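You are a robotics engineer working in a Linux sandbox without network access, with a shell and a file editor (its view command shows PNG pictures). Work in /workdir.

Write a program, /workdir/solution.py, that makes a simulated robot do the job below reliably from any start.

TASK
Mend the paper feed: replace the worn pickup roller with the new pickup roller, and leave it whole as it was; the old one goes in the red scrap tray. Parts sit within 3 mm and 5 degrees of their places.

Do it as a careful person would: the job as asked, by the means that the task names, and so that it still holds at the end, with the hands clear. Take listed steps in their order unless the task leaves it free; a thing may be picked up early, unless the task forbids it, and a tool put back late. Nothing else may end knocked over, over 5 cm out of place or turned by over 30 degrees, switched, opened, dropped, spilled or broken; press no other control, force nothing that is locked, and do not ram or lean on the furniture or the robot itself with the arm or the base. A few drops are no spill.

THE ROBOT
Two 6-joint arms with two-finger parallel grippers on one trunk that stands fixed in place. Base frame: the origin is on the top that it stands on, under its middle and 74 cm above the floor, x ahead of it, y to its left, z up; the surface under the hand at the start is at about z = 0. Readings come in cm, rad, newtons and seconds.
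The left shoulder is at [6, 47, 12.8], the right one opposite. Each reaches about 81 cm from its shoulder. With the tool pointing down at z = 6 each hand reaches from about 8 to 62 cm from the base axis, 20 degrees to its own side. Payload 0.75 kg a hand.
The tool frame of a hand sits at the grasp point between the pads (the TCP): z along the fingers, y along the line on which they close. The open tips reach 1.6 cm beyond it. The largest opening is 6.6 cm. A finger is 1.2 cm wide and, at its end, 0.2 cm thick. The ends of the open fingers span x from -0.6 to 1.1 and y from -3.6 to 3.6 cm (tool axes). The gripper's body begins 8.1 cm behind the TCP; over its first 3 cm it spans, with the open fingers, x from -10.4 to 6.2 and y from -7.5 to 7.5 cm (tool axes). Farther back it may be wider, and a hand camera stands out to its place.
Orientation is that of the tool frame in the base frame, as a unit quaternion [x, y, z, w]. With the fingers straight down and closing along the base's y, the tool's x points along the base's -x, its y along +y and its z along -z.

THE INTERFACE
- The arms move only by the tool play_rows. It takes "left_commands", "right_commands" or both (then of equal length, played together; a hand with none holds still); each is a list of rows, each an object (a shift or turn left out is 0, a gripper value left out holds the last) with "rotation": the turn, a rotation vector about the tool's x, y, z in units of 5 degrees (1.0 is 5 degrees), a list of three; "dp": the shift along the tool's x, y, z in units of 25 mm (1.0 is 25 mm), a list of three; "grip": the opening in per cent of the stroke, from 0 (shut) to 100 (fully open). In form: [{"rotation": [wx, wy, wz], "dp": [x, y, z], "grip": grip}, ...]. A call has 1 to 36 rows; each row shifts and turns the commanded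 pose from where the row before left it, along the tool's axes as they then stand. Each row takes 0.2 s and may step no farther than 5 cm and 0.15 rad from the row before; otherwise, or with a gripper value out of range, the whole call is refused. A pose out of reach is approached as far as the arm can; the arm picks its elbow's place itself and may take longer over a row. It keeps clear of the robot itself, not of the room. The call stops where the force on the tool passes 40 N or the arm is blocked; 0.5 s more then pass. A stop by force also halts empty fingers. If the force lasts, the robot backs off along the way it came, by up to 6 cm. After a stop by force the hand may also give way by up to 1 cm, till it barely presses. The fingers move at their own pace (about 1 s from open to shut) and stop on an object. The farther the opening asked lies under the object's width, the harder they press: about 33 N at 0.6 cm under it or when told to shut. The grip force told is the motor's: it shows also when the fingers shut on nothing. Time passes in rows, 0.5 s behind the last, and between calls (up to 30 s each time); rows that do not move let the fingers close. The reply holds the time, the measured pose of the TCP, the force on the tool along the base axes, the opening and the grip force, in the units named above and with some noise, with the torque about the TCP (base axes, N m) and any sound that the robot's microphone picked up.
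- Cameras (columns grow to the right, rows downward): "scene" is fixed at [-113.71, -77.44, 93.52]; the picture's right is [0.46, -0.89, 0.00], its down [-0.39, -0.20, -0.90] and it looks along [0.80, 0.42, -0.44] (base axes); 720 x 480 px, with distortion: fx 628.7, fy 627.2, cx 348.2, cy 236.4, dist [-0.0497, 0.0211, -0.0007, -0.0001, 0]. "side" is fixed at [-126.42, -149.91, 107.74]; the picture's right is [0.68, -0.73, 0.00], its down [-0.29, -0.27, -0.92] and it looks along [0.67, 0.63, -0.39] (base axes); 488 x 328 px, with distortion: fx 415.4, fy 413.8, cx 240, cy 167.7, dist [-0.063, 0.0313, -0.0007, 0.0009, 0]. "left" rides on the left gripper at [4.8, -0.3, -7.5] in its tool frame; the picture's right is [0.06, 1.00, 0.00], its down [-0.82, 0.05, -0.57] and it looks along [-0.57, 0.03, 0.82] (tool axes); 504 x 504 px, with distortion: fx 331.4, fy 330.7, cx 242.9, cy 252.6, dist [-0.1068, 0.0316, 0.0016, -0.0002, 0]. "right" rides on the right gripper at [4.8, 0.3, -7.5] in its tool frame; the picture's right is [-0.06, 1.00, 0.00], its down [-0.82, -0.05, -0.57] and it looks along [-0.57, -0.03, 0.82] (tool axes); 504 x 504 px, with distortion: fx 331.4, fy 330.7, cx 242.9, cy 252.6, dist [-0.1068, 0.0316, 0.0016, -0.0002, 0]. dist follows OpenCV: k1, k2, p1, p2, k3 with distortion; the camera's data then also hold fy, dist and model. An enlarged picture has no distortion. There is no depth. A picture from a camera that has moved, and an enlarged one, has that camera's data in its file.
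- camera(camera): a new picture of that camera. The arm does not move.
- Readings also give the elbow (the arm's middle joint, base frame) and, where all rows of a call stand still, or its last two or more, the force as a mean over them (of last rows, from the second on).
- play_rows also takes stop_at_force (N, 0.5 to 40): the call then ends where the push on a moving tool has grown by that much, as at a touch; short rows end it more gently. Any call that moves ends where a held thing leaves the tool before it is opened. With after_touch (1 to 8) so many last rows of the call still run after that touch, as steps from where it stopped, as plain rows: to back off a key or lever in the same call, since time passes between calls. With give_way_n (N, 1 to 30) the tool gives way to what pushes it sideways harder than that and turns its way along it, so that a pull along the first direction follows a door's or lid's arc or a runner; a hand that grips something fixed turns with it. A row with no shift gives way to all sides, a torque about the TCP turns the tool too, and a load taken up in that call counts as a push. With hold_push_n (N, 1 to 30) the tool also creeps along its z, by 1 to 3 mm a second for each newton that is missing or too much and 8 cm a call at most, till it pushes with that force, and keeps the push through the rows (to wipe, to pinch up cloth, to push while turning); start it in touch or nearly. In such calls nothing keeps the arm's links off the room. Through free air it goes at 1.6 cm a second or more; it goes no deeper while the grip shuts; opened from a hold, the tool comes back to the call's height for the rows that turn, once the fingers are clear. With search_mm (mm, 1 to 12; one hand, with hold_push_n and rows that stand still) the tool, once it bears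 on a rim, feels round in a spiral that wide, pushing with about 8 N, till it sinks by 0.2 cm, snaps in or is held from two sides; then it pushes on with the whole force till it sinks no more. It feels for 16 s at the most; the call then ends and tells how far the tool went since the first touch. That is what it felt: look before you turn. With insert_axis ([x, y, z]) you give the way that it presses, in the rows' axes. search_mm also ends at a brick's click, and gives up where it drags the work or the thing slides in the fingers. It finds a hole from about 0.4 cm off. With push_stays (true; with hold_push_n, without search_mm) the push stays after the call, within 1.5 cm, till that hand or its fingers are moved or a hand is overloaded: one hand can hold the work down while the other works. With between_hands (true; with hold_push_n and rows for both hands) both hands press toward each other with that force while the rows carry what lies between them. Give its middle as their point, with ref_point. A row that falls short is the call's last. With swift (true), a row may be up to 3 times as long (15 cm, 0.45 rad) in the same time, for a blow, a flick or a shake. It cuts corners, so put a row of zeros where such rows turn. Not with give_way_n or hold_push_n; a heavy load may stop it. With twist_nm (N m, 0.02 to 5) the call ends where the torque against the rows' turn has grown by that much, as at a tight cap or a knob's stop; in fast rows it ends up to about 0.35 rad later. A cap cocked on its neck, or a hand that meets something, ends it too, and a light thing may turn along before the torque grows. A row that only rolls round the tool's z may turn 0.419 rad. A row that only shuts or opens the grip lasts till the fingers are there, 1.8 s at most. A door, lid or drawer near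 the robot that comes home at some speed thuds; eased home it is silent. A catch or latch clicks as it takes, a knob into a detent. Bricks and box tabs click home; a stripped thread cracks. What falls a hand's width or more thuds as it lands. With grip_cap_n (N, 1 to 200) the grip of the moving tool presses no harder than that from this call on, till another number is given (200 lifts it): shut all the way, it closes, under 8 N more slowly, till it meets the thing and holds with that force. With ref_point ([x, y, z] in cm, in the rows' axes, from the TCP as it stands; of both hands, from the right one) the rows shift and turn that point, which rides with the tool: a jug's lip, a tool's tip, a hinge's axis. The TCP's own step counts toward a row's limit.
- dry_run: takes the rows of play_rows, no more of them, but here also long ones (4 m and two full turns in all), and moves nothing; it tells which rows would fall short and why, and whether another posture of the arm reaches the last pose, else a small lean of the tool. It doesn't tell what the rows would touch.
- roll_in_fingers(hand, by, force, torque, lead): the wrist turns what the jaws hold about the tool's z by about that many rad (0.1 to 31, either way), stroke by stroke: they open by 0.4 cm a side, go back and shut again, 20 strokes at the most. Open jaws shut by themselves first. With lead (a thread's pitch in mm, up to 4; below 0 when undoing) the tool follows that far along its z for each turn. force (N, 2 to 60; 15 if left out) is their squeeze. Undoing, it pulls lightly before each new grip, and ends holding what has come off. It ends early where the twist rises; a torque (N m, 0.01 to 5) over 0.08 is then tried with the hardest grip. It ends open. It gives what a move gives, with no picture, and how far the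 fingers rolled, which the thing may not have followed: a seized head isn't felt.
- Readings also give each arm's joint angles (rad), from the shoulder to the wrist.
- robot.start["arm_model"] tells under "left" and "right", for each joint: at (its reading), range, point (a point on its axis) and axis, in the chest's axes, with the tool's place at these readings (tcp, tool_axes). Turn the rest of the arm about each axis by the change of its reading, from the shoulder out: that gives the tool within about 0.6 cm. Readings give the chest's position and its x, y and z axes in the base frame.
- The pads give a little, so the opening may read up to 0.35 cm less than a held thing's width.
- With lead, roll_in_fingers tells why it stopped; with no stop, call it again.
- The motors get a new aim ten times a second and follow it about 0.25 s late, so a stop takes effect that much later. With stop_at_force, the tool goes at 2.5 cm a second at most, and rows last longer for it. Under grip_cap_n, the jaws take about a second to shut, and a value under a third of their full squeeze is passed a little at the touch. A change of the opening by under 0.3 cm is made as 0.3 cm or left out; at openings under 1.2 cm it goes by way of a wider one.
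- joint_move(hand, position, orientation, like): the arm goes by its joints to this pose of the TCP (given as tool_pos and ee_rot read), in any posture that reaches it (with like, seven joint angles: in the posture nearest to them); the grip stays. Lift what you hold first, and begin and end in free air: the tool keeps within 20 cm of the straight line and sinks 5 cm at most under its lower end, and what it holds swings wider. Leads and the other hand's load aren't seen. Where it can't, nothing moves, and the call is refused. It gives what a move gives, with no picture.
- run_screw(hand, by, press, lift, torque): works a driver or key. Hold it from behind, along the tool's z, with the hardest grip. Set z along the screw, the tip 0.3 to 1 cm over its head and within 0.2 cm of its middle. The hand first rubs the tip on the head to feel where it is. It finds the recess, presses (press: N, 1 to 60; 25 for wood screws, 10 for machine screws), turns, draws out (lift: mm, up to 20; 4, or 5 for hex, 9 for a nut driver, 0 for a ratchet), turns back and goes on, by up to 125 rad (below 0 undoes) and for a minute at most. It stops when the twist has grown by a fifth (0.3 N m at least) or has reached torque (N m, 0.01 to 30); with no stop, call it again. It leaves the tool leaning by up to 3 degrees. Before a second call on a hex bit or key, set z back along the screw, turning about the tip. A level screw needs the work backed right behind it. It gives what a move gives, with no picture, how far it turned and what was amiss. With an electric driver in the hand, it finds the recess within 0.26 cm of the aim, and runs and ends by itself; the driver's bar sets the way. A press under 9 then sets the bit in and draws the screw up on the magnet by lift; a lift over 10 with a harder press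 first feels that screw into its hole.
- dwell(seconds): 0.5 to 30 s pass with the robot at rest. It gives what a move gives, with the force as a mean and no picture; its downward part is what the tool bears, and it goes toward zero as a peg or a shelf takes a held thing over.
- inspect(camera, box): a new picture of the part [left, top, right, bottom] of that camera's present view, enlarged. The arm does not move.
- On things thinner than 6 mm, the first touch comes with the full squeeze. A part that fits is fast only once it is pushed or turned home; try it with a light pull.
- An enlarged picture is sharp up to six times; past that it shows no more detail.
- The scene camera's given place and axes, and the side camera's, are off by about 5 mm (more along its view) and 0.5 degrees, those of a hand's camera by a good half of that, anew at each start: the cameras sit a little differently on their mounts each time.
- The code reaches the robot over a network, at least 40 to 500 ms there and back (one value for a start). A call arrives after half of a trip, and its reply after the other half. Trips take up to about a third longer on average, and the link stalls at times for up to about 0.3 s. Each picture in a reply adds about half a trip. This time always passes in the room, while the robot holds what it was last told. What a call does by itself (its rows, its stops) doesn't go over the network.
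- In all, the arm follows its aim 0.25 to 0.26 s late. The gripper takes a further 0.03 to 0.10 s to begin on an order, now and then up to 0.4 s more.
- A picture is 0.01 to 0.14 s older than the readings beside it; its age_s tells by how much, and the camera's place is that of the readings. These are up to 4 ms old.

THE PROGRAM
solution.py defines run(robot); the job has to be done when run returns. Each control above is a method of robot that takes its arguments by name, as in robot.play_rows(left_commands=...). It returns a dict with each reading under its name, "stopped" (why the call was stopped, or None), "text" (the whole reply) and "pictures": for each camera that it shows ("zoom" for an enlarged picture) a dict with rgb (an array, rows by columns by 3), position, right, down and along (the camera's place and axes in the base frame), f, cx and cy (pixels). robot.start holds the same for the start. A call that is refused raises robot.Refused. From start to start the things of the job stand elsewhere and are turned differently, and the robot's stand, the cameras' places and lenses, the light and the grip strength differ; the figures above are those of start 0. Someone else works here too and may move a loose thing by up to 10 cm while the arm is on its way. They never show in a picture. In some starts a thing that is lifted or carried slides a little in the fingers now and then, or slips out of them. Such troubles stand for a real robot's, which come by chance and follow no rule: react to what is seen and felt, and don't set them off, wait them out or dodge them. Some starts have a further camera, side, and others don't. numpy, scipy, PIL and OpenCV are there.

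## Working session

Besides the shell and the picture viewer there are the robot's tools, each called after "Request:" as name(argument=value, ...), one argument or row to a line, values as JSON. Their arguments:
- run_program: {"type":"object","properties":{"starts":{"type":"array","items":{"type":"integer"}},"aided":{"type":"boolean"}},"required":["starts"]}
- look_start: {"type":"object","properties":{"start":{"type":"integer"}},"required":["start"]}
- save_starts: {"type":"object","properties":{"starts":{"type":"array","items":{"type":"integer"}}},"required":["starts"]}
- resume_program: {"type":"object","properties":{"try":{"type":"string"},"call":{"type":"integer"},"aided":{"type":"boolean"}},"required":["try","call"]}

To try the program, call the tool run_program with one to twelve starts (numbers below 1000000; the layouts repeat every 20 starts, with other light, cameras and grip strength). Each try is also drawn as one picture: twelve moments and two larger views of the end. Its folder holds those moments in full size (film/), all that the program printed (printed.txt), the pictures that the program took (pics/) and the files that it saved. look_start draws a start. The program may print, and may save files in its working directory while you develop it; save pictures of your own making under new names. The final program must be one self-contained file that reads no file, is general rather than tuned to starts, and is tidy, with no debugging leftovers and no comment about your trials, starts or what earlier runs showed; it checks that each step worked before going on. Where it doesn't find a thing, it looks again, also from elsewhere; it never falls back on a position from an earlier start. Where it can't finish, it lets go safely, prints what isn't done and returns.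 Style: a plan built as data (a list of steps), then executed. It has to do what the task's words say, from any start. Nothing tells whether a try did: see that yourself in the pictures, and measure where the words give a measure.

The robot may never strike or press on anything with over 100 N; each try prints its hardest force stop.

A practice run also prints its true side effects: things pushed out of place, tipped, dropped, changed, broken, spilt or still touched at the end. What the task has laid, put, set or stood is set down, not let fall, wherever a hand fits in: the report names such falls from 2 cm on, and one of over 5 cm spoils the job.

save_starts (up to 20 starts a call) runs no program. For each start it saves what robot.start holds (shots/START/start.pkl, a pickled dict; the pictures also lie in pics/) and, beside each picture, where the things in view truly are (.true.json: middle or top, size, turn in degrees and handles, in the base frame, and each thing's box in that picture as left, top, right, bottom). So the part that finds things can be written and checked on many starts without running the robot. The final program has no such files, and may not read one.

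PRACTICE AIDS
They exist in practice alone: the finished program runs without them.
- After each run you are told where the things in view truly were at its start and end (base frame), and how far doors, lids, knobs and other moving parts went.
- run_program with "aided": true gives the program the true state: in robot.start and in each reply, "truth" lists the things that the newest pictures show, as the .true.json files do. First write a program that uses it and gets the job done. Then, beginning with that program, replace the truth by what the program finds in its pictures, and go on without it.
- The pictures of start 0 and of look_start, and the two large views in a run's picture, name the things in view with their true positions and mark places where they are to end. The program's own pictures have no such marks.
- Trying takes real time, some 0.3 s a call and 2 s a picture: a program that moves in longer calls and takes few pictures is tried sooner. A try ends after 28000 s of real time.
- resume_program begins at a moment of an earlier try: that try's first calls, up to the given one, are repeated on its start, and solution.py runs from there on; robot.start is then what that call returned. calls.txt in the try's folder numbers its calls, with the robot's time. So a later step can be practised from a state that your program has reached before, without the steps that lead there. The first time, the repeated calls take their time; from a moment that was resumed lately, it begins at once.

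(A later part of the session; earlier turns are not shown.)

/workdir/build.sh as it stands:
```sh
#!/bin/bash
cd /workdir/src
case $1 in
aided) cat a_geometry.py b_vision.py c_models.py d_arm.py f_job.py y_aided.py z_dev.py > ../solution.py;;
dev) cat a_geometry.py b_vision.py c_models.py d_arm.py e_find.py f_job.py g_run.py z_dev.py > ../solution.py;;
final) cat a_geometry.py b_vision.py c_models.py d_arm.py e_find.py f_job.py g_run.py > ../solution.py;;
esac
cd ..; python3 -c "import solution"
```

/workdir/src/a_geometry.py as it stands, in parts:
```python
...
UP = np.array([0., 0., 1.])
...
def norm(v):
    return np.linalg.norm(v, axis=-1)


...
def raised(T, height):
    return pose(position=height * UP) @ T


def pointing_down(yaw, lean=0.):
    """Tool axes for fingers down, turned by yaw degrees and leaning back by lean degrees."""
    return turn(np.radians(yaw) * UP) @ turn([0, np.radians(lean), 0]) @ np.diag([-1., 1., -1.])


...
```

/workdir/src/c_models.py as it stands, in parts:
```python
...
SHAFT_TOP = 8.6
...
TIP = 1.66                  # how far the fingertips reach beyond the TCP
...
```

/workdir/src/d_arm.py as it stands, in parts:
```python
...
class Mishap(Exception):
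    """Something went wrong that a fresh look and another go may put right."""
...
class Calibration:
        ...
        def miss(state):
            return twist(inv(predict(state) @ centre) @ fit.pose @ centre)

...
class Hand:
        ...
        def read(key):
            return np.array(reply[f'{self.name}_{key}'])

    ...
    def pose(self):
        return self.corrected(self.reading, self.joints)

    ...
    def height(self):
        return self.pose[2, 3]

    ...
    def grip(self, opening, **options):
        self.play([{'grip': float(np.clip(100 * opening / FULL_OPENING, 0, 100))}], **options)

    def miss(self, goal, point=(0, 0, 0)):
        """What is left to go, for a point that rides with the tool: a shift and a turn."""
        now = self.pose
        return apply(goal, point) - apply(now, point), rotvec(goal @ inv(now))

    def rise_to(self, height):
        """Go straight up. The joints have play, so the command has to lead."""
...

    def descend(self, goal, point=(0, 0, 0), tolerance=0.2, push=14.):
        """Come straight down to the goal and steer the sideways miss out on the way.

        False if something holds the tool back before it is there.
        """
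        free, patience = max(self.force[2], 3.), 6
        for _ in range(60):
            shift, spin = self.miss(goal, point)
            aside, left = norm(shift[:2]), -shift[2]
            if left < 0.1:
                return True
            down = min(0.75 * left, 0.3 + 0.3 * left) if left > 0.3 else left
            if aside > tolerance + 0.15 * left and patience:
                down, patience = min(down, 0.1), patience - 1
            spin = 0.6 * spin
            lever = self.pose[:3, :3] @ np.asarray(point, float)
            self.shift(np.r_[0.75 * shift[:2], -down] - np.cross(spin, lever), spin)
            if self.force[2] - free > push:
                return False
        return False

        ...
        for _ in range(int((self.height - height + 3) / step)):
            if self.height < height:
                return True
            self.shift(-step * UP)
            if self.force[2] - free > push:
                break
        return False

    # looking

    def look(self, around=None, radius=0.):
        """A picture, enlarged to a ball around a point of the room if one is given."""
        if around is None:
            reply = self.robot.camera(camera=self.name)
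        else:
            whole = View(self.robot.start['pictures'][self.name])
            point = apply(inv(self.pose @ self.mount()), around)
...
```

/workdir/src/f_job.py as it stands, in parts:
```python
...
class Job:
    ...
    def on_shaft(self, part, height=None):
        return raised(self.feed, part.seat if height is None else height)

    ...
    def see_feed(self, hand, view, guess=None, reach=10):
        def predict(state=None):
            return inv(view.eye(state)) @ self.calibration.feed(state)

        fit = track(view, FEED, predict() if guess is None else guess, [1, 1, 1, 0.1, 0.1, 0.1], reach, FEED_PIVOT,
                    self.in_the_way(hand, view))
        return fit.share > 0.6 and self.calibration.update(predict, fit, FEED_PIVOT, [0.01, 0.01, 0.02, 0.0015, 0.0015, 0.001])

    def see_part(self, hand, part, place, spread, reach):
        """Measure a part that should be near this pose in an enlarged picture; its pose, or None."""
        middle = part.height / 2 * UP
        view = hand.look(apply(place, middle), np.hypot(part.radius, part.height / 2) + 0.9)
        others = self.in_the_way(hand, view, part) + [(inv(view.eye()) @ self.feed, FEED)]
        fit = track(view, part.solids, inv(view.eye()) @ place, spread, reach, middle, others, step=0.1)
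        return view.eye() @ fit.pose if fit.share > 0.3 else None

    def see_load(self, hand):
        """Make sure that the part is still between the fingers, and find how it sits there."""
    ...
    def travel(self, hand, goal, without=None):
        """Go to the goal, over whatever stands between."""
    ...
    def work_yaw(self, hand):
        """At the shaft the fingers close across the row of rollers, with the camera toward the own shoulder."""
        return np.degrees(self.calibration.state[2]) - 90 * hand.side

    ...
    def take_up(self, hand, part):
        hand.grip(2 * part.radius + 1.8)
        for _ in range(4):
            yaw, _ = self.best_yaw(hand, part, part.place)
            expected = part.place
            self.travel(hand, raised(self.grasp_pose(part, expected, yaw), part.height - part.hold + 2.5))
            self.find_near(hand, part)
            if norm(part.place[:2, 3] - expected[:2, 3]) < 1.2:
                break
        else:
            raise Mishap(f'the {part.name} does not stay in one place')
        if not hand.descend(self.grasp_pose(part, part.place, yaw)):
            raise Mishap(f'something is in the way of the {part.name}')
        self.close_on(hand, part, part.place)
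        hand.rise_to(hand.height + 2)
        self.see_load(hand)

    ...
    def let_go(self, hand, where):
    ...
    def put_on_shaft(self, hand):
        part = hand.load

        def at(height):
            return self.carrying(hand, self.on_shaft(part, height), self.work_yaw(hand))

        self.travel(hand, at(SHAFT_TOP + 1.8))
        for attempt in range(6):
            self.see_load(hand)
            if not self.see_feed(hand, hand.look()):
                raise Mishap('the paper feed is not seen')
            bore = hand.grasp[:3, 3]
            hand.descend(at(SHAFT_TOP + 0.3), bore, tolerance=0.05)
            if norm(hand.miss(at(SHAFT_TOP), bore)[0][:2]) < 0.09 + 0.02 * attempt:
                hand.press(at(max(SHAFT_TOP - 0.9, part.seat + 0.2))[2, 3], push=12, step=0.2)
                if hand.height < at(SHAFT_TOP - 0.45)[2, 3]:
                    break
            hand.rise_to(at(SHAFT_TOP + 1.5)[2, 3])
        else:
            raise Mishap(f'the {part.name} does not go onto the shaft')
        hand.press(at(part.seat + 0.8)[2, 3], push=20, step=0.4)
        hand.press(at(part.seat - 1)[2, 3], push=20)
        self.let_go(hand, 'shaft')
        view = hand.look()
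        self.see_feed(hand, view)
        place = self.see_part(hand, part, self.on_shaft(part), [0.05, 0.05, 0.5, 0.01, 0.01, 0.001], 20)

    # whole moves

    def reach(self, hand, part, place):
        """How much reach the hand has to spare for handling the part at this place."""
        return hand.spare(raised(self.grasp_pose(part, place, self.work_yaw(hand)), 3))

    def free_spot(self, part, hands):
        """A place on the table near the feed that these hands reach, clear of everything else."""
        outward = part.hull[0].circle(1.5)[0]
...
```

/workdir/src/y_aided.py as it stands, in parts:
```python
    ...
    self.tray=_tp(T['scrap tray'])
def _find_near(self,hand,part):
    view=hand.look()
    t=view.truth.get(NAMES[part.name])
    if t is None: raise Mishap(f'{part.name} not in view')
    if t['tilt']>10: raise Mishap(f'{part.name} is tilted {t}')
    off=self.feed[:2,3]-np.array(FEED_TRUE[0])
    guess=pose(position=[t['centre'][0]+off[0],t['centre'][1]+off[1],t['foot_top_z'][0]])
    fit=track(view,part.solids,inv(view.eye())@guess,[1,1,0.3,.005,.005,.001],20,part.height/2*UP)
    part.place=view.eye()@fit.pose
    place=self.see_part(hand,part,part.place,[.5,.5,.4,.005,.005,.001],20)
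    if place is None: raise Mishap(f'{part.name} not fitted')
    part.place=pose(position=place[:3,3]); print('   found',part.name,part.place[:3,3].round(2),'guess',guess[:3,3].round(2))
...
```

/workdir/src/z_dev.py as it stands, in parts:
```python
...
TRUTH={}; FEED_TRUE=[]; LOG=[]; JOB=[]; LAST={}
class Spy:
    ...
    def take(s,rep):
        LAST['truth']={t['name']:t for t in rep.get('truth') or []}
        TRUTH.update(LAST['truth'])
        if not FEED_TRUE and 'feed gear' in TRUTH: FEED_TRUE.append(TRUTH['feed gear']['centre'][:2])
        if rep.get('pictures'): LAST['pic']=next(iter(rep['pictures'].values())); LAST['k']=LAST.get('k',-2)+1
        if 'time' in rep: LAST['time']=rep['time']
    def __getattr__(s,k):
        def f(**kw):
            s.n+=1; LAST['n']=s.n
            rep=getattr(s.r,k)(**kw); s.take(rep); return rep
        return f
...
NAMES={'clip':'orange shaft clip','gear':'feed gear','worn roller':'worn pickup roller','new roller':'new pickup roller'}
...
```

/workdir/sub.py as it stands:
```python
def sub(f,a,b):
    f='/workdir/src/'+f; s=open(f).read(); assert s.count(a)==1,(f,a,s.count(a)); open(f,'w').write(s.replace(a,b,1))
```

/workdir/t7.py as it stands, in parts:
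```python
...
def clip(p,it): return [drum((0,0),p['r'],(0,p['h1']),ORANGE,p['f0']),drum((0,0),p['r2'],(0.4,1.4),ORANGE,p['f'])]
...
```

```bash
cd /workdir && sed -n '/fit the new roller/,$p' runs/010_start3/printed.txt | sed -n '/put_on_shaft/,/let_go/p' | cut -c1-170 | sed 's/ n[0-9]* / /; s/part //' | head -120; grep -il "click\|sound" runs/010_start*/*.txt; head -c 600 runs/010_start3/calls.txt | tail -3
```

```text
 -- put_on_shaft right
 -- travel right
  - rise_to
  #188 215.9 r [-8.15  6.17  5.81] [-8.21  5.72  3.04] lag [-0.05 -0.31 -1.36] F [ 0.1  1.4 -4.5] w 2.81   
  #189 218.2 r [ 0.04  0.33 12.51] [-0.   -0.08  9.73] lag [ 0.01 -0.02 -0.65] F [3.8 9.5 0.7] w 2.81   
  #190 fit new roller share 0.85 moved [-0.04  0.06 -0.01] [ 0.13  0.15 -0.  ] world [23.97 -4.39 11.42] tilt 1.3 true [24.0, -4.3, 11.3] tilt 1 yaw 107.0
     grasp [0.31 0.05 2.8 ] [-0.26  0.38]
  #191 fit feed share 1.00 moved [-0.03  0.02  0.01] [ 0.14 -0.01 -0.03] 
     chi 0.6 True
  - descend
  #192 219.4 r [ 0.02  0.35 12.01] [-0.05  0.04  9.22] lag [-0.04  0.01 -0.63] F [ 3.6  9.4 -0.4] w 2.81   
  #193 220.2 r [ 0.    0.31 11.87] [-0.07  0.    9.07] lag [-0.1   0.01 -0.53] F [ 4.4  9.  -0.3] w 2.81   
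  #194 221.0 r [ 0.04  0.26 11.65] [-0.04 -0.02  8.85] lag [-0.11 -0.03 -0.59] F [3.7 9.2 0.5] w 2.81   
  - press
  #195 221.8 r [ 0.04  0.17 11.38] [-0.04 -0.11  8.58] lag [-0.12 -0.12 -0.66] F [ 3.9  9.2 -0.8] w 2.81   
  #196 222.5 r [ 0.04  0.18 11.34] [-0.03 -0.1   8.54] lag [-0.11 -0.11 -0.5 ] F [3.9 8.8 1.6] w 2.81   
  #197 223.3 r [ 0.04  0.24 11.3 ] [-0.03 -0.03  8.5 ] lag [-0.11 -0.05 -0.35] F [3.3 6.7 0.3] w 2.81   
  #198 224.1 r [ 0.07  0.2  11.09] [ 0.01 -0.06  8.29] lag [-0.08 -0.09 -0.36] F [3.2 6.6 0.7] w 2.81   
  #199 224.8 r [ 0.07  0.21 11.04] [ 0.   -0.04  8.24] lag [-0.08 -0.08 -0.21] F [2.1 6.  1.1] w 2.81   
  #200 225.6 r [ 0.06  0.19 10.95] [-0.01 -0.06  8.15] lag [-0.09 -0.1  -0.1 ] F [2.  6.5 1.1] w 2.81   
  #201 226.3 r [ 0.07  0.22 10.83] [ 0.01 -0.03  8.02] lag [-0.08 -0.07 -0.03] F [2.  3.2 1.8] w 2.81   
  #202 227.1 r [ 0.06  0.22 10.72] [-0.   -0.02  7.91] lag [-0.09 -0.07  0.06] F [1.5 3.  1.5] w 2.81   
  #203 227.9 r [ 0.06  0.21 10.57] [ 0.   -0.03  7.77] lag [-0.09 -0.08  0.11] F [0.8 4.7 1. ] w 2.81   
  #204 228.7 r [ 0.05  0.21 10.57] [-0.01 -0.03  7.76] lag [-0.1  -0.08  0.31] F [0.8 0.7 2.3] w 2.81   
  #205 229.4 r [ 0.08  0.19 10.37] [ 0.02 -0.04  7.57] lag [-0.07 -0.1   0.31] F [1.4 2.2 1.3] w 2.81   
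  - press
  #206 230.2 r [ 0.05  0.19 10.25] [-0.01 -0.04  7.45] lag [-0.1  -0.1   0.59] F [ 0.5 -0.4  4. ] w 2.81   
  #207 231.0 r [ 0.05  0.19 10.08] [-0.01 -0.03  7.28] lag [-0.1  -0.1   0.82] F [-2.2 -3.6  6.3] w 2.81   
  #208 231.7 r [0.08 0.23 9.66] [0.02 0.   6.86] lag [-0.07 -0.06  0.8 ] F [-2.8 -6.   6.6] w 2.81   
  #209 232.5 r [0.1  0.23 9.22] [0.04 0.   6.42] lag [-0.05 -0.07  0.76] F [-2.1 -4.1  5.6] w 2.81   
  #210 233.3 r [0.08 0.19 8.79] [ 0.02 -0.03  5.99] lag [-0.07 -0.11  0.73] F [ 0.  -2.2  5. ] w 2.81   
  #211 234.2 r [0.07 0.23 8.37] [0.01 0.02 5.56] lag [-0.08 -0.07  0.7 ] F [ 0.1 -2.1  4.8] w 2.81   
  #212 234.9 r [0.08 0.23 8.04] [0.02 0.01 5.23] lag [-0.06 -0.07  0.77] F [-0.4 -1.9  4.6] w 2.81   
  #213 235.7 r [0.09 0.23 7.61] [0.03 0.02 4.8 ] lag [-0.05 -0.07  0.74] F [-1.1 -2.   3.2] w 2.81   
  #214 236.5 r [0.08 0.23 7.19] [0.03 0.01 4.38] lag [-0.06 -0.08  0.72] F [-1.9 -1.7  4.1] w 2.81   
  #215 237.2 r [0.08 0.23 6.76] [0.03 0.01 3.96] lag [-0.06 -0.08  0.7 ] F [-1.5 -2.1  4.8] w 2.81   
  #216 238.0 r [0.07 0.25 6.34] [0.02 0.03 3.53] lag [-0.06 -0.06  0.67] F [-0.5 -2.9  4.8] w 2.81   
  #217 238.8 r [0.08 0.2  5.9 ] [ 0.03 -0.02  3.1 ] lag [-0.06 -0.11  0.64] F [-0.9 -3.   4.5] w 2.81   
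  - press
  #218 239.5 r [0.09 0.2  5.66] [ 0.04 -0.02  2.86] lag [-0.04 -0.11  0.65] F [-1.9 -3.   4.6] w 2.81   
  #219 240.3 r [0.09 0.21 5.63] [ 0.05 -0.02  2.82] lag [-0.04 -0.11  0.86] F [-1.4 -3.2 11.2] w 2.81   
  #220 241.1 r [0.09 0.22 5.63] [ 0.05 -0.01  2.82] lag [-0.04 -0.1   1.11] F [-3.  -7.2 14.8] w 2.81   
  #221 241.9 r [0.09 0.22 5.63] [0.05 0.   2.82] lag [-0.04 -0.1   1.36] F [-3.  -7.8 17.8] w 2.81   
  #222 242.6 r [0.07 0.28 5.53] [0.03 0.07 2.73] lag [-0.06 -0.04  1.51] F [-3.5 -8.4 21.5] w 2.81   
  #223 243.4 r [0.07 0.3  5.52] [0.03 0.1  2.71] lag [-0.06 -0.02  1.74] F [-4.  -8.7 23. ] w 2.81   
  #224 244.2 r [0.08 0.33 5.48] [0.06 0.14 2.67] lag [-0.04  0.01  1.95] F [ -4.4 -11.   22.8] w 2.81   
  #225 244.9 r [0.08 0.4  5.32] [0.06 0.22 2.51] lag [-0.04  0.08  2.04] F [-4.9 -9.5 21.4] w 2.86   
  #226 245.7 r [0.08 0.42 5.28] [0.06 0.25 2.47] lag [-0.04  0.1   2.24] F [ -6.2 -11.3  25.9] w 2.81   
 -- let_go right
 -- put_on_shaft right
 -- travel right
  - rise_to
  #250 268.4 r [-10.8   -7.59   4.71] [-10.83  -7.81   3.06] lag [-0.06 -0.34 -0.71] F [ 0.1  1.  -4.8] w 3.81   
  #251 271.0 r [-0.27 -0.22 12.38] [-0.28 -0.4  10.73] lag [-0.29 -0.4   0.32] F [-3.4 -6.7 -1.4] w 3.81   
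  #252 fit gear share 0.82 moved [-0.   -0.05 -0.02] [ 0.05  0.17 -0.  ] world [23.71 -4.85 11.51] tilt 0.3 true [23.7, -4.8, 11.5] tilt 0 yaw -90.0
     grasp [0.23 0.02 1.67] [0.03 0.2 ]
  #253 fit feed share 0.95 moved [-0.01  0.03  0.04] [ 0.36 -0.02 -0.03] 
     chi 1.1 True
  - descend
  #254 272.3 r [ 0.03  0.18 12.23] [ 0.01 -0.05 10.56] lag [-0.21 -0.34  0.28] F [-3.2 -6.3 -1.6] w 3.81   
  #255 273.1 r [ 0.13  0.44 11.85] [ 0.12  0.22 10.18] lag [-0.1  -0.12  0.69] F [ 0.7 -0.2  1.9] w 3.81   
  #256 273.9 r [ 0.13  0.36 11.65] [0.1  0.14 9.98] lag [-0.02 -0.04  0.6 ] F [-0.9 -1.1  0.8] w 3.81   
  #257 274.6 r [ 0.08  0.22 11.15] [ 0.05 -0.01  9.48] lag [ 0.01 -0.08  0.73] F [-1.1 -0.6  2.1] w 3.81   
  #258 275.4 r [ 0.07  0.19 10.66] [ 0.05 -0.04  8.99] lag [ 0.04 -0.12  0.67] F [0.4 0.8 1.8] w 3.81   
  - press
  #259 276.1 r [ 0.08  0.2  10.45] [ 0.06 -0.03  8.78] lag [ 0.05 -0.12  0.66] F [-0.7 -0.8  2.3] w 3.81   
  #260 276.9 r [ 0.06  0.19 10.23] [ 0.04 -0.04  8.56] lag [ 0.03 -0.13  0.64] F [0.6 0.7 2.2] w 3.81   
  #261 277.7 r [ 0.06  0.22 10.05] [ 0.04 -0.01  8.38] lag [ 0.03 -0.1   0.66] F [-0.5 -1.3  3.1] w 3.81   
  #262 278.5 r [0.04 0.21 9.87] [ 0.02 -0.02  8.2 ] lag [ 0.02 -0.11  0.68] F [-0.3 -1.8  3.4] w 3.81   
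  #263 279.2 r [0.06 0.21 9.6 ] [ 0.03 -0.03  7.93] lag [ 0.03 -0.11  0.61] F [-1.5 -3.8  1.3] w 3.81   
  #264 280.0 r [0.05 0.19 9.32] [ 0.02 -0.04  7.65] lag [ 0.02 -0.13  0.53] F [ 0.  -0.4  2.5] w 3.81   
  - press
  #265 280.8 r [0.04 0.22 9.05] [ 0.02 -0.01  7.38] lag [ 0.01 -0.1   0.66] F [ 0.5 -1.4  3. ] w 3.81   
  #266 281.6 r [0.05 0.21 8.71] [ 0.02 -0.02  7.04] lag [ 0.02 -0.11  0.73] F [-1.6 -3.   3.1] w 3.81   
  #267 282.4 r [0.04 0.22 8.33] [ 0.01 -0.02  6.66] lag [ 0.01 -0.11  0.75] F [-1.1 -3.2  3.8] w 3.81   
  - press
  #268 283.1 r [0.06 0.2  8.02] [ 0.03 -0.03  6.35] lag [ 0.03 -0.13  0.68] F [ 0.3 -1.2  2.8] w 3.81   
  #269 283.9 r [0.04 0.2  7.79] [ 0.02 -0.03  6.12] lag [ 0.02 -0.13  0.7 ] F [-0.2 -1.3  8.1] w 3.81   
  #270 284.7 r [0.04 0.2  7.79] [ 0.02 -0.03  6.12] lag [ 0.02 -0.13  0.95] F [-0.1 -1.8 14.3] w 3.81   
  #271 285.4 r [0.05 0.22 7.74] [ 0.03 -0.01  6.07] lag [ 0.03 -0.11  1.15] F [-0.6 -3.2 15.8] w 3.81   
  #272 286.2 r [0.07 0.27 7.65] [0.06 0.05 5.98] lag [ 0.05 -0.06  1.3 ] F [-2.1 -3.4 15.6] w 3.81   
  #273 287.0 r [0.07 0.29 7.6 ] [0.05 0.07 5.93] lag [ 0.05 -0.04  1.5 ] F [-2.5 -5.8 16.2] w 3.81   
  #274 287.7 r [0.08 0.36 7.46] [0.06 0.16 5.78] lag [0.06 0.03 1.6 ] F [-1.6 -4.3 16.5] w 3.83   
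  #275 288.5 r [0.06 0.45 7.22] [0.05 0.25 5.55] lag [0.05 0.12 1.61] F [-1.5 -4.5 16.2] w 3.83   
  #276 289.3 r [0.04 0.52 7.  ] [0.04 0.32 5.33] lag [0.03 0.18 1.64] F [-1.6 -3.3 16.8] w 3.81   
  #277 290.6 r [0.04 0.6  6.39] [0.03 0.4  4.72] lag [0.03 0.26 1.28] F [-1.4 -2.4 11.9] w 3.56   
 -- let_go right
 -- put_on_shaft right
 -- travel right
  - rise_to
  #298 309.8 r [-10.81   0.38   4.72] [-10.85   0.14   2.93] lag [ 0.03 -0.53 -1.  ] F [ 0.   1.4 -4.1] w 1.51   
  #299 312.0 r [-0.04 -0.07 12.37] [-0.07 -0.25 10.58] lag [-0.08 -0.26  0.17] F [-3.  -7.8 -1.4] w 1.51   
  #300 fit clip share 1.00 moved [ 0.01 -0.02  0.03] [ 0.01 -0.08 -0.  ] world [23.93 -4.68 11.31] tilt 0.5 true [23.9, -4.7, 11.3] tilt 0 yaw -90.0
     grasp [0.2  0.02 1.77] [0.33 0.42]
  #301 fit feed share 1.00 moved [0.02 0.01 0.02] [ 0.28 -0.1  -0.02] 
     chi 0.8 True
  - descend
  #302 313.3 r [ 0.06  0.21 11.86] [ 0.04  0.01 10.09] lag [-0.04 -0.19  0.47] F [0.3 0.2 2.9] w 1.51   
  #303 314.1 r [ 0.04  0.34 11.26] [0.02 0.14 9.49] lag [-0.03 -0.06  0.53] F [ 0.1 -0.1  2.8] w 1.51   
  #304 314.8 r [ 0.04  0.31 10.97] [-0.    0.1   9.21] lag [-0.03  0.01  0.35] F [-0.8 -0.3  1.8] w 1.51   
  #305 315.6 r [ 0.05  0.28 10.95] [0.01 0.08 9.18] lag [-0.02  0.06  0.43] F [-0.7 -1.   2. ] w 1.51   
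  #306 316.4 r [-0.04  0.05 10.53] [-0.08 -0.16  8.77] lag [-0.1  -0.11  0.31] F [0.6 1.8 2.1] w 1.51   
  - rise_to
  #307 317.8 r [-0.14 -0.17 11.51] [-0.2  -0.42  9.75] lag [-0.2  -0.32 -0.8 ] F [-0.9  0.4 -4.2] w 1.51   
  #308 318.5 r [-0.14 -0.16 11.81] [-0.2  -0.42 10.05] lag [-0.2  -0.31 -0.98] F [ 0.6  0.3 -3. ] w 1.51   
  #309 fit clip share 1.00 moved [ 0.02 -0.01  0.03] [-0.01 -0.   -0.  ] world [23.83 -4.8  10.78] tilt 1.9 true [23.8, -4.8, 10.7] tilt 2 yaw -90.0
     grasp [0.2  0.   1.74] [0.31 0.43]
  #310 fit feed share 1.00 moved [-0.01 -0.01  0.01] [-0.09  0.05 -0.06] 
     chi 0.2 True
  - descend
  #311 319.8 r [ 0.07  0.15 11.97] [ 0.04 -0.09 10.23] lag [-0.12 -0.29 -0.74] F [ 3.7  6.  -1.8] w 1.51   
  #312 320.7 r [ 0.17  0.33 11.53] [0.15 0.12 9.79] lag [ 0.03 -0.17 -0.5 ] F [3.7 8.3 0. ] w 1.51   
  #313 321.5 r [ 0.13  0.32 11.29] [0.11 0.12 9.55] lag [ 0.1  -0.09 -0.64] F [3.9 9.1 0.2] w 1.51   
  #314 322.3 r [-0.08  0.24 11.19] [-0.1   0.03  9.45] lag [-0.03 -0.09 -0.64] F [ 4.3  7.9 -0.4] w 1.51   
  #315 323.0 r [-0.09  0.25 10.95] [-0.1   0.04  9.21] lag [-0.1  -0.06 -0.47] F [3.6 6.3 0.5] w 1.51   
  #316 323.8 r [-0.09  0.24 10.96] [-0.1   0.02  9.22] lag [-0.18 -0.05 -0.36] F [ 0.2  1.8 -1.8] w 1.51   
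  #317 324.6 r [-0.02  0.16 10.98] [-0.03 -0.04  9.24] lag [-0.19 -0.1  -0.24] F [ 2.2  1.8 -0.1] w 1.51   
  #318 325.3 r [ 0.07  0.21 10.98] [0.06 0.   9.24] lag [-0.12 -0.09  0.02] F [1.8 3.8 1.1] w 1.51   
  #319 326.1 r [ 0.1   0.23 10.79] [0.09 0.03 9.05] lag [-0.06 -0.08  0.08] F [0.7 3.4 1.2] w 1.51   
  #320 326.9 r [-0.01  0.17 10.78] [-0.03 -0.03  9.04] lag [-0.11 -0.12  0.18] F [-1.8 -2.7 -0.3] w 1.51   
30 31.7 s play_rows
31 32.5 s play_rows
32 33.4 s
```

```bash
cd /workdir && python3 - <<'EOF'
from sub import sub
import re
s=open('src/d_arm.py').read()
a=s.index("    def descend("); b=s.index("    # looking")
s=s[:a]+'''    def descend(self, goal, point=(0, 0, 0), step=0.7, push=12.):
        """Come straight down to the goal and steer the sideways miss out on the way.

        False if something holds the tool back before it is there.
        """
        free = np.clip(self.force[2], 3., 6.)
        for _ in range(60):
            shift, spin = self.miss(goal, point)
            left = -shift[2]
            if left < 0.12:
                return True
            down = min(left - 0.04, max(step, 0.4 * left - 0.5))
            aside = 0.6 * shift[:2] * (norm(shift[:2]) > 0.035)
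            self.shift(np.r_[aside, -down] - np.cross(0.5 * spin, self.pose[:3, :3] @ point), 0.5 * spin)
            if self.force[2] - free > push:
                break
        return False

    def press(self, height, push, step=0.25):
        """Go straight down till the tool is at that height. False if it is first held back with that push."""
        free = np.clip(self.force[2], 2., 6.)
        for _ in range(int((self.height - height + 3) / step)):
            if self.height < height:
                return True
            self.shift(-step * UP)
            if self.force[2] - free > push:
                break
        return False

    def ease(self):
        """Stop bearing down, without lifting."""
        below = self.reading[2, 3] - self.command[2, 3]
        if below > 0.3:
            self.shift((below - 0.1) * UP)

'''+s[b:]
open('src/d_arm.py','w').write(s)
s=open('src/f_job.py').read()
a=s.index("        self.travel(hand, at(SHAFT_TOP + 1.8))"); b=s.index("    # whole moves")
s=s[:a]+'''        self.travel(hand, at(SHAFT_TOP + 3))
        for attempt in range(6):
            self.see_load(hand)
            if not self.see_feed(hand, hand.look()):
                raise Mishap('the paper feed is not seen')
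            hand.descend(at(SHAFT_TOP - 0.1), hand.grasp[:3, 3], step=0.3, push=6)
            hand.press(at(SHAFT_TOP - 0.6)[2, 3], push=8, step=0.2)
            if hand.height < at(SHAFT_TOP - 0.45)[2, 3]:
                break
            hand.rise_to(at(SHAFT_TOP + 2.5)[2, 3])
        else:
            raise Mishap(f'the {part.name} does not go onto the shaft')
        hand.press(at(part.seat + 0.8)[2, 3], push=10, step=0.5)
        hand.press(at(part.seat - 0.4)[2, 3], push=7)
        self.let_go(hand, 'shaft')
        self.see_feed(hand, hand.look())
        place = self.see_part(hand, part, self.on_shaft(part), [0.05, 0.05, 0.5, 0.01, 0.01, 0.001], 20)
        if part.name == 'clip':
            self.push_home(hand, part)

    def push_home(self, hand, part):
        hand.grip(0)
        rotation = pointing_down(self.work_yaw(hand))
        top = pose(rotation, self.on_shaft(part, part.seat + part.height + TIP)[:3, 3] - 0.35 * rotation[:, 0])
        hand.rise_to(top[2, 3] + 3)
        hand.descend(raised(top, 0.4), step=0.4)
        hand.press(top[2, 3] - 0.6, push=28, step=0.15)
        hand.ease()
        hand.rise_to(top[2, 3] + 2)
        hand.grip(3)
        self.see_feed(hand, hand.look())
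        place = self.see_part(hand, part, self.on_shaft(part), [0.05, 0.05, 0.5, 0.01, 0.01, 0.001], 20)

'''+s[b:]
open('src/f_job.py','w').write(s)
sub('f_job.py',"""        for _ in range(4):
            if hand.force[2] > 6:
                hand.shift(0.25 * UP)
""","        hand.ease()\n")
sub('z_dev.py',"rep=getattr(s.r,k)(**kw); s.take(rep); return rep","rep=getattr(s.r,k)(**kw); s.take(rep); open('texts.txt','a').write('#%d %s\\n'%(s.n,rep['text'].split('truth')[0].replace('\\n',' | '))); return rep")
sub('y_aided.py',"""def _find_near(self,hand,part):
""","""def _find_near(self,hand,part):
    for i in range(5):
        try: return _find_once(self,hand,part)
        except Mishap as m:
            print('again',m); self.robot.dwell(seconds=1.5)
            if i==4: raise
def _find_once(self,hand,part):
""")
sub('y_aided.py',"""    if t is None: raise Mishap(f'{part.name} not in view')
""","""    if t is None:
        self.robot.camera(camera='scene'); t=TRUTH[NAMES[part.name]]; part.place=pose(position=t['centre'][:2]+[0]); return
""")
sub('y_aided.py',"""    place=self.see_part(hand,part,part.place,[.5""","""    if norm(part.place[:2,3]-hand.pose[:2,3])>2: return
    place=self.see_part(hand,part,part.place,[.5""")
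EOF
./build.sh aided
```

```text
(no output)
```

Request:
run_program(
  starts=[3,4,5,7],
  aided=true,
)

```text
start 3: the program ran to its end; ended at 334 s after 354 calls; force stops 0; side effects: none; picture: runs/011_start3/film.png
truly, at the start (base frame, cm): brake roller middle [24.0, -7.6, 4.4], turned -90.0 degrees; new pickup roller middle [24.2, 7.2, 1.7], turned 108.0 degrees; feed gear middle [24.0, -4.4, 6.9], turned -90.0 degrees; green shaft clip middle [24.0, -7.6, 6.9], turned -90.0 degrees; orange shaft clip middle [24.0, -4.4, 8.5], turned -90.0 degrees; worn pickup roller middle [24.0, -4.4, 4.4], turned -90.0 degrees; red scrap tray top [12.9, 17.5, 0.4], turned -123.0 degrees; leaflet middle [43.3, 1.7, 13.3], turned -89.0 degrees; scrap tray middle [12.9, 17.5, 1.2], turned -123.0 degrees
truly, at the end (base frame, cm): brake roller middle [24.0, -7.6, 4.4], turned -90.0 degrees; new pickup roller middle [24.0, -4.4, 4.4], turned 101.0 degrees; feed gear middle [24.0, -4.4, 6.9], turned -90.0 degrees; green shaft clip middle [24.0, -7.6, 6.9], turned -90.0 degrees; orange shaft clip middle [24.0, -4.4, 8.5], turned -91.0 degrees; worn pickup roller middle [11.8, 17.2, 2.1], turned -91.0 degrees; red scrap tray top [12.9, 17.5, 0.4], turned -123.0 degrees; scrap tray middle [12.9, 17.5, 1.2], turned -123.0 degrees; leaflet middle [43.3, 1.7, 13.3], turned -89.0 degrees; ream of copy paper middle [55.8, -57.3, 7.5], turned 2.0 degrees
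.07  0.17] F [-1.5 -4.6 -0.1] w 0.0   
  #329 311.0 r n1 [ 0.03  0.35 11.42]  lag [-0.02  0.06  0.29] F [-0.8  1.   1.7] w 0.0   
  #330 311.7 r n1 [ 0.03  0.33 11.25]  lag [-0.03  0.04  0.25] F [-2.  -0.9  1.6] w 0.0   
  - press
  #331 312.5 r n1 [ 0.02  0.37 11.15]  lag [-0.03  0.08  0.3 ] F [0.2 0.6 2.5] w 0.0   
  #332 313.3 r n1 [ 0.02  0.3  10.99]  lag [-0.03  0.01  0.29] F [-0.5  0.8  2.8] w 0.0   
  #333 314.0 r n1 [ 0.05  0.33 10.98]  lag [-0.    0.04  0.43] F [1.5 0.5 7.2] w 0.0   
  #334 314.8 r n1 [ 0.06  0.33 10.98]  lag [0.01 0.04 0.58] F [-1.5 -2.3  9.4] w 0.0   
  #335 315.6 r n1 [ 0.07  0.34 10.97]  lag [0.01 0.05 0.72] F [-1.2 -2.3 12. ] w 0.0   
  #336 316.3 r n1 [ 0.09  0.34 10.96]  lag [0.04 0.05 0.86] F [ 0.1 -1.1 15.5] w 0.0   
  #337 317.1 r n1 [ 0.15  0.34 10.88]  lag [0.09 0.05 0.93] F [-1.4 -3.  16.7] w 0.0   
  #338 317.9 r n1 [ 0.14  0.34 10.89]  lag [0.09 0.05 1.08] F [-1.3 -2.8 17.6] w 0.0   
  #339 318.6 r n1 [ 0.16  0.35 10.89]  lag [0.1  0.05 1.23] F [-1.7 -4.9 17.4] w 0.0   
  #340 319.4 r n1 [ 0.16  0.35 10.89]  lag [0.1  0.06 1.38] F [-1.9 -4.5 19.9] w 0.0   
  #341 320.2 r n1 [ 0.17  0.35 10.89]  lag [0.11 0.06 1.53] F [-2.4 -5.4 21.3] w 0.0   
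  #342 320.9 r n1 [ 0.17  0.36 10.89]  lag [0.12 0.06 1.67] F [-2.1 -4.7 21.3] w 0.0   
  #343 321.7 r n1 [ 0.18  0.36 10.89]  lag [0.12 0.06 1.82] F [-2.7 -6.4 24.5] w 0.0   
  #344 322.5 r n1 [ 0.19  0.37 10.89]  lag [0.13 0.07 1.97] F [-3.  -7.5 26.5] w 0.0   
  #345 323.2 r n1 [ 0.2   0.34 10.87]  lag [0.15 0.04 2.1 ] F [-3.2 -7.5 30. ] w 0.0   
  #346 324.0 r n1 [ 0.2   0.34 10.87]  lag [0.15 0.04 2.24] F [-3.1 -6.8 28.8] w 0.0   
  #347 324.8 r n1 [ 0.21  0.35 10.87]  lag [0.16 0.05 2.39] F [-4.2 -8.4 33.4] w 0.0   
  #348 325.9 r n3 [ 0.07  0.24 10.87]  lag [ 0.01 -0.05  0.13] F [-2.2 -3.4  1.2] w 0.0   
  - rise_to
  #349 327.3 r n4 [ 0.03  0.18 12.56]  lag [-0.04 -0.11 -0.83] F [-0.8 -1.7 -3. ] w 0.0   
  #350 328.1 r n1 [ 0.06  0.27 12.97]  lag [-0.   -0.02 -0.83] F [-1.  -2.4 -2.6] w 0.0   
  #351 329.2 r n1 [ 0.05  0.26 13.04]  lag [-0.01 -0.03 -0.76] F [-1.8 -2.4 -2.7] w 3.0   
  #352 fit feed share 0.98 moved [-0.01 -0.01  0.01] [-0.08  0.05 -0.03] 
     chi 0.2 True
  #353 fit clip share 1.00 moved [-0.02 -0.01  0.06] [ 0.1  -0.24 -0.  ] world [23.98 -4.41  8.56] tilt 0.3 true [24.0, -4.4, 8.5] tilt 0 yaw -91.0
======= take the hands away
 -- travel right
  #354 333.9 r n17 [  0.28 -30.78  25.79]  lag [ 0.05 -0.21 -0.22] F [3.7 2.1 1.9] w 3.0   
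cpu 21.032968088

start 4: the program ran to its end; ended at 341 s after 329 calls; force stops 0; side effects: none; picture: runs/011_start4/film.png
truly, at the start (base frame, cm): brake roller middle [34.0, -7.6, 4.4], turned -90.0 degrees; new pickup roller middle [38.9, -20.3, 1.7], turned -172.0 degrees; feed gear middle [34.0, -4.4, 6.9], turned -90.0 degrees; green shaft clip middle [34.0, -7.6, 6.9], turned -90.0 degrees; orange shaft clip middle [34.0, -4.4, 8.5], turned -90.0 degrees; worn pickup roller middle [34.0, -4.4, 4.4], turned -90.0 degrees; red scrap tray top [29.7, 14.9, 0.4], turned -63.0 degrees; scrap tray middle [29.7, 14.9, 1.2], turned -63.0 degrees; leaflet middle [60.7, 6.5, 13.3], turned -77.0 degrees
truly, at the end (base frame, cm): brake roller middle [34.0, -7.6, 4.4], turned -90.0 degrees; new pickup roller middle [34.0, -4.4, 4.4], turned -171.0 degrees; feed gear middle [34.0, -4.4, 6.9], turned -93.0 degrees; green shaft clip middle [34.0, -7.6, 6.9], turned -90.0 degrees; orange shaft clip middle [34.0, -4.4, 8.5], turned -92.0 degrees; worn pickup roller middle [30.1, 14.9, 2.1], turned -93.0 degrees; red scrap tray top [29.6, 14.9, 0.4], turned -63.0 degrees; scrap tray middle [29.6, 14.9, 1.2], turned -63.0 degrees
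-0.3] w 0.0   
  #304 316.0 r n1 [ 0.05  0.32 11.08]  lag [ 0.04 -0.08  0.38] F [-1.8 -2.5  1. ] w 0.0   
  #305 316.9 r n1 [ 0.04  0.34 10.97]  lag [ 0.03 -0.06  0.42] F [2.  2.5 5.8] w 0.0   
  #306 317.7 r n1 [ 0.05  0.35 10.96]  lag [ 0.04 -0.05  0.56] F [2.  1.7 9.8] w 0.0   
  #307 318.5 r n1 [ 0.06  0.35 10.94]  lag [ 0.05 -0.05  0.69] F [ 2.3  3.2 12.9] w 0.0   
  #308 319.4 r n1 [ 0.06  0.35 10.94]  lag [ 0.05 -0.05  0.84] F [ 1.2  0.5 12.8] w 0.0   
  #309 320.2 r n1 [ 0.08  0.33 10.88]  lag [ 0.08 -0.06  0.93] F [-0.7 -0.8 11.5] w 0.0   
  #310 321.1 r n1 [ 0.09  0.33 10.87]  lag [ 0.08 -0.06  1.07] F [ 0.6  0.8 15.2] w 0.0   
  #311 321.9 r n1 [ 0.09  0.34 10.87]  lag [ 0.09 -0.05  1.22] F [-1.3 -0.5 14.7] w 0.0   
  #312 322.8 r n1 [ 0.09  0.34 10.87]  lag [ 0.09 -0.05  1.37] F [-0.3 -1.4 17.8] w 0.0   
  #313 323.6 r n1 [ 0.11  0.34 10.87]  lag [ 0.1  -0.05  1.52] F [-0.8 -2.2 18.8] w 0.0   
  #314 324.5 r n1 [ 0.1   0.34 10.87]  lag [ 0.1  -0.05  1.67] F [-0.2 -0.9 19.4] w 0.0   
  #315 325.4 r n1 [ 0.1   0.34 10.87]  lag [ 0.1  -0.05  1.82] F [-1.2 -0.8 18.7] w 0.0   
  #316 326.2 r n1 [ 0.11  0.35 10.87]  lag [ 0.11 -0.04  1.97] F [-1.9 -2.9 22.6] w 0.0   
  #317 327.1 r n1 [ 0.11  0.36 10.87]  lag [ 0.11 -0.04  2.12] F [-2.9 -6.2 23. ] w 0.0   
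  #318 328.0 r n1 [ 0.12  0.36 10.87]  lag [ 0.12 -0.03  2.27] F [-5.1 -7.7 23. ] w 0.0   
  #319 328.8 r n1 [ 0.13  0.38 10.86]  lag [ 0.13 -0.02  2.41] F [-5.9 -7.8 23. ] w 0.0   
  #320 329.7 r n1 [ 0.14  0.37 10.84]  lag [ 0.14 -0.02  2.54] F [-3.  -4.5 26.7] w 0.0   
  #321 330.6 r n1 [ 0.16  0.38 10.84]  lag [ 0.15 -0.01  2.69] F [-4.8 -8.8 27.7] w 0.0   
  #322 331.4 r n1 [ 0.17  0.39 10.84]  lag [0.16 0.   2.84] F [-4.9 -8.9 30. ] w 0.0   
  #323 332.3 r n1 [ 0.17  0.41 10.84]  lag [0.17 0.01 2.99] F [-6.  -8.7 31.2] w 0.0   
  #324 333.6 r n3 [-0.04  0.17 10.88]  lag [-0.05 -0.23  0.14] F [-3.7 -5.8 -0.9] w 0.0   
  - rise_to
  #325 335.0 r n4 [-0.01  0.21 13.13]  lag [-0.02 -0.18 -0.27] F [-3.3 -5.7 -2.3] w 0.0   
  #326 336.3 r n1 [-0.01  0.21 13.44]  lag [-0.02 -0.18  0.04] F [-4.8 -7.8 -1.4] w 2.99   
  #327 fit feed share 0.99 moved [-0.01 -0.02 -0.01] [-0.03  0.   -0.02] 
     chi 0.3 True
  #328 fit clip share 1.00 moved [-0.02  0.    0.05] [ 0.12 -0.09 -0.  ] world [33.98 -4.4   8.55] tilt 0.1 true [34.0, -4.4, 8.5] tilt 0 yaw -92.0
======= take the hands away
 -- travel right
  #329 341.4 r n18 [ -8.82 -30.19  26.  ]  lag [0.14 0.15 0.  ] F [3.8 2.8 1.7] w 2.99   
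cpu 12.59019455

start 5: the program ran to its end; ended at 308 s after 307 calls; force stops 0; side effects: none; picture: runs/011_start5/film.png
truly, at the start (base frame, cm): brake roller middle [29.0, -12.6, 4.4], turned -90.0 degrees; new pickup roller middle [29.5, -24.3, 1.7], turned 106.0 degrees; feed gear middle [29.0, -9.4, 6.9], turned -90.0 degrees; green shaft clip middle [29.0, -12.5, 6.9], turned -90.0 degrees; orange shaft clip middle [29.0, -9.4, 8.5], turned -90.0 degrees; worn pickup roller middle [29.0, -9.4, 4.4], turned -90.0 degrees; red scrap tray top [27.9, 7.9, 0.4], turned -78.0 degrees; scrap tray middle [27.9, 7.9, 1.2], turned -78.0 degrees; leaflet middle [55.6, -12.9, 13.3], turned -76.0 degrees
truly, at the end (base frame, cm): brake roller middle [29.0, -12.6, 4.4], turned -90.0 degrees; new pickup roller middle [29.0, -9.4, 4.4], turned 106.0 degrees; feed gear middle [29.0, -9.4, 6.9], turned -90.0 degrees; green shaft clip middle [29.0, -12.5, 6.9], turned -90.0 degrees; orange shaft clip middle [29.0, -9.4, 8.5], turned -90.0 degrees; worn pickup roller middle [27.4, 8.1, 2.1], turned -120.0 degrees; red scrap tray top [27.9, 8.0, 0.4], turned -78.0 degrees; scrap tray middle [27.9, 8.0, 1.2], turned -78.0 degrees; leaflet middle [55.6, -12.9, 13.3], turned -76.0 degrees
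 r n1 [ 0.04  0.24 11.43]  lag [ 0.19 -0.13  0.08] F [-0.6 -1.2  1.2] w 0.0   
  #283 283.3 r n1 [ 0.06  0.25 11.3 ]  lag [ 0.23 -0.18  0.08] F [-1.1 -1.6  0.4] w 0.0   
  - press
  #284 284.1 r n1 [ 0.08  0.29 11.27]  lag [ 0.25 -0.14  0.2 ] F [0.3 1.3 1.7] w 0.0   
  #285 284.9 r n1 [ 0.11  0.33 11.07]  lag [ 0.28 -0.1   0.15] F [0.1 0.7 2.5] w 0.0   
  #286 285.7 r n1 [ 0.1   0.36 11.  ]  lag [ 0.27 -0.07  0.23] F [1.3 0.7 2.7] w 0.0   
  #287 286.5 r n1 [ 0.12  0.39 10.96]  lag [ 0.29 -0.04  0.34] F [0.6 0.6 7. ] w 0.0   
  #288 287.3 r n1 [ 0.14  0.39 10.93]  lag [ 0.31 -0.04  0.46] F [ 1.4  3.2 10.4] w 0.0   
  #289 288.1 r n1 [ 0.19  0.38 10.9 ]  lag [ 0.36 -0.05  0.58] F [ 0.8  2.  13. ] w 0.0   
  #290 288.9 r n1 [ 0.19  0.38 10.9 ]  lag [ 0.36 -0.05  0.73] F [ 0.7  1.4 14.7] w 0.0   
  #291 289.7 r n1 [ 0.22  0.37 10.83]  lag [ 0.39 -0.06  0.81] F [ 0.1 -0.7 15.4] w 0.0   
  #292 290.6 r n1 [ 0.22  0.37 10.83]  lag [ 0.39 -0.06  0.96] F [-0.2  0.1 15.9] w 0.0   
  #293 291.4 r n1 [ 0.24  0.37 10.83]  lag [ 0.4  -0.06  1.11] F [ 0.4 -0.9 17.1] w 0.0   
  #294 292.2 r n1 [ 0.23  0.37 10.83]  lag [ 0.4  -0.06  1.26] F [-0.9 -2.6 19.6] w 0.0   
  #295 293.1 r n1 [ 0.24  0.37 10.83]  lag [ 0.4  -0.05  1.41] F [-0.4 -1.9 21.6] w 0.0   
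  #296 293.9 r n1 [ 0.25  0.37 10.83]  lag [ 0.41 -0.05  1.56] F [-1.9 -3.1 24. ] w 0.0   
  #297 294.7 r n1 [ 0.25  0.38 10.83]  lag [ 0.41 -0.04  1.71] F [-2.4 -4.1 24.6] w 0.0   
  #298 295.5 r n1 [ 0.26  0.38 10.83]  lag [ 0.42 -0.04  1.86] F [-3.8 -4.7 28.2] w 0.0   
  #299 296.3 r n1 [ 0.26  0.38 10.82]  lag [ 0.42 -0.04  2.  ] F [-3.3 -6.5 30.6] w 0.0   
  #300 297.3 r n2 [ 0.1   0.27 10.85]  lag [ 0.27 -0.16  0.13] F [-1.9 -5.2  1.9] w 0.0   
  - rise_to
  #301 298.7 r n4 [-0.06  0.   12.22]  lag [ 0.12 -0.43 -1.2 ] F [-1.2 -1.  -3.5] w 0.0   
  #302 299.7 r n2 [-0.02  0.03 12.82]  lag [ 0.16 -0.4  -1.3 ] F [ 0.1 -0.4 -4. ] w 0.0   
  #303 300.9 r n1 [-0.01  0.02 12.87]  lag [ 0.17 -0.41 -1.25] F [ 1.   1.7 -3.4] w 2.99   
  #304 fit feed share 0.98 moved [-0.01  0.01 -0.01] [ 0.07 -0.   -0.02] 
     chi 0.2 True
  #305 fit clip share 1.00 moved [-0.02 -0.    0.04] [ 0.17 -0.09 -0.  ] world [28.98 -9.41  8.54] tilt 0.2 true [29.0, -9.4, 8.5] tilt 0 yaw -90.0
======= take the hands away
 -- travel right
  - rise_to
  #306 302.3 r n1 [ 0.01  0.07 13.41]  lag [ 0.18 -0.37 -1.28] F [-0.7  0.1 -3.4] w 2.99   
  #307 308.4 r n27 [ -3.88 -25.39  25.95]  lag [ 0.32  0.15 -0.05] F [2.6 3.3 2.3] w 2.99   
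cpu 11.418919423

start 7: the program ran to its end; ended at 316 s after 310 calls; force stops 0; side effects: none; picture: runs/011_start7/film.png
truly, at the start (base frame, cm): brake roller middle [29.0, -7.6, 4.4], turned -90.0 degrees; new pickup roller middle [27.3, -27.5, 1.7], turned -159.0 degrees; feed gear middle [29.0, -4.4, 6.9], turned -90.0 degrees; green shaft clip middle [29.0, -7.6, 6.9], turned -90.0 degrees; orange shaft clip middle [29.0, -4.4, 8.5], turned -90.0 degrees; worn pickup roller middle [29.0, -4.4, 4.4], turned -90.0 degrees; red scrap tray top [33.7, 14.2, 0.4], turned -70.0 degrees; scrap tray middle [33.7, 14.2, 1.2], turned -70.0 degrees; leaflet middle [56.9, -15.7, 13.3], turned -91.0 degrees
truly, at the end (base frame, cm): brake roller middle [29.0, -7.6, 4.4], turned -90.0 degrees; new pickup roller middle [29.0, -4.4, 4.4], turned -159.0 degrees; feed gear middle [29.0, -4.4, 6.9], turned -90.0 degrees; green shaft clip middle [29.0, -7.6, 6.9], turned -90.0 degrees; orange shaft clip middle [29.0, -4.4, 8.5], turned -91.0 degrees; worn pickup roller middle [33.0, 14.2, 2.1], turned -90.0 degrees; red scrap tray top [33.7, 14.3, 0.4], turned -70.0 degrees; scrap tray middle [33.7, 14.3, 1.2], turned -70.0 degrees; leaflet middle [56.9, -15.7, 13.3], turned -91.0 degrees
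34 11.6 ]  lag [0.14 0.23 0.09] F [-0.3  2.6  0.8] w 0.0   
  #285 291.1 r n1 [-0.14  0.36 11.31]  lag [0.01 0.23 0.1 ] F [-3.  -4.3 -0.3] w 0.0   
  - press
  #286 291.9 r n1 [-0.14  0.36 11.29]  lag [0.01 0.23 0.23] F [-1.1 -3.3  0.2] w 0.0   
  #287 292.7 r n1 [-0.11  0.39 11.25]  lag [0.04 0.26 0.34] F [-0.1  0.   2.1] w 0.0   
  #288 293.6 r n1 [-0.09  0.47 11.09]  lag [0.06 0.34 0.33] F [0.  0.  2.7] w 0.0   
  #289 294.4 r n1 [-0.09  0.46 11.  ]  lag [0.06 0.33 0.39] F [-0.5 -1.1  5.8] w 0.0   
  #290 295.2 r n1 [-0.08  0.46 11.  ]  lag [0.07 0.33 0.54] F [-1.4 -1.5  7.6] w 0.0   
  #291 296.0 r n1 [-0.08  0.47 10.98]  lag [0.07 0.34 0.67] F [ 0.7  1.7 12.7] w 0.0   
  #292 296.9 r n1 [-0.08  0.47 10.98]  lag [0.07 0.34 0.82] F [-0.7  0.3 12.9] w 0.0   
  #293 297.7 r n1 [-0.08  0.45 10.98]  lag [0.07 0.32 0.97] F [ 0.7  1.5 14.8] w 0.0   
  #294 298.5 r n1 [-0.09  0.45 10.98]  lag [0.06 0.32 1.12] F [-0.6  2.1 15.2] w 0.0   
  #295 299.3 r n1 [-0.09  0.44 10.97]  lag [0.06 0.31 1.26] F [ 0.3  1.  16.2] w 0.0   
  #296 300.2 r n1 [-0.09  0.45 10.97]  lag [0.06 0.32 1.41] F [-2.3 -1.2 15.7] w 0.0   
  #297 301.0 r n1 [-0.05  0.43 10.91]  lag [0.1 0.3 1.5] F [-1.4 -3.5 18.5] w 0.0   
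  #298 301.8 r n1 [-0.05  0.44 10.91]  lag [0.1  0.31 1.65] F [-2.3 -4.5 19. ] w 0.0   
  #299 302.7 r n1 [-0.03  0.45 10.91]  lag [0.11 0.32 1.8 ] F [-4.1 -5.3 21.8] w 0.0   
  #300 303.5 r n1 [-0.02  0.46 10.91]  lag [0.12 0.33 1.95] F [-3.1 -6.1 24.9] w 0.0   
  #301 304.3 r n1 [-0.02  0.45 10.92]  lag [0.12 0.32 2.1 ] F [-2.1 -4.  25.5] w 0.0   
  #302 305.1 r n1 [-0.01  0.45 10.92]  lag [0.13 0.32 2.25] F [-2.5 -4.6 25.9] w 0.0   
  #303 306.0 r n1 [-0.01  0.46 10.92]  lag [0.13 0.33 2.4 ] F [-5.2 -7.8 27.5] w 0.0   
  #304 306.8 r n1 [-0.    0.47 10.92]  lag [0.14 0.34 2.55] F [-5.6 -8.3 31. ] w 0.0   
  #305 308.1 r n3 [-0.21  0.19 10.91]  lag [-0.06  0.06  0.1 ] F [-4.  -6.8 -0.5] w 0.0   
  - rise_to
  #306 309.5 r n4 [-0.14  0.16 12.76]  lag [ 0.01  0.03 -0.65] F [-3.4 -4.5 -2.7] w 0.0   
  #307 310.7 r n1 [-0.14  0.18 12.79]  lag [ 0.02  0.04 -0.62] F [-1.6 -3.1 -2.3] w 3.0   
  #308 fit feed share 0.98 moved [-0.03  0.01  0.  ] [0.03 0.01 0.01] 
     chi 0.5 True
  #309 fit clip share 0.99 moved [-0.01  0.    0.04] [ 0.09 -0.08  0.  ] world [28.99 -4.4   8.54] tilt 0.1 true [29.0, -4.4, 8.5] tilt 0 yaw -91.0
======= take the hands away
 -- travel right
  #310 315.5 r n17 [ -4.56 -30.07  25.99]  lag [-0.05  0.51 -0.01] F [3.6 2.5 2.8] w 3.0   
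cpu 12.268123885
```

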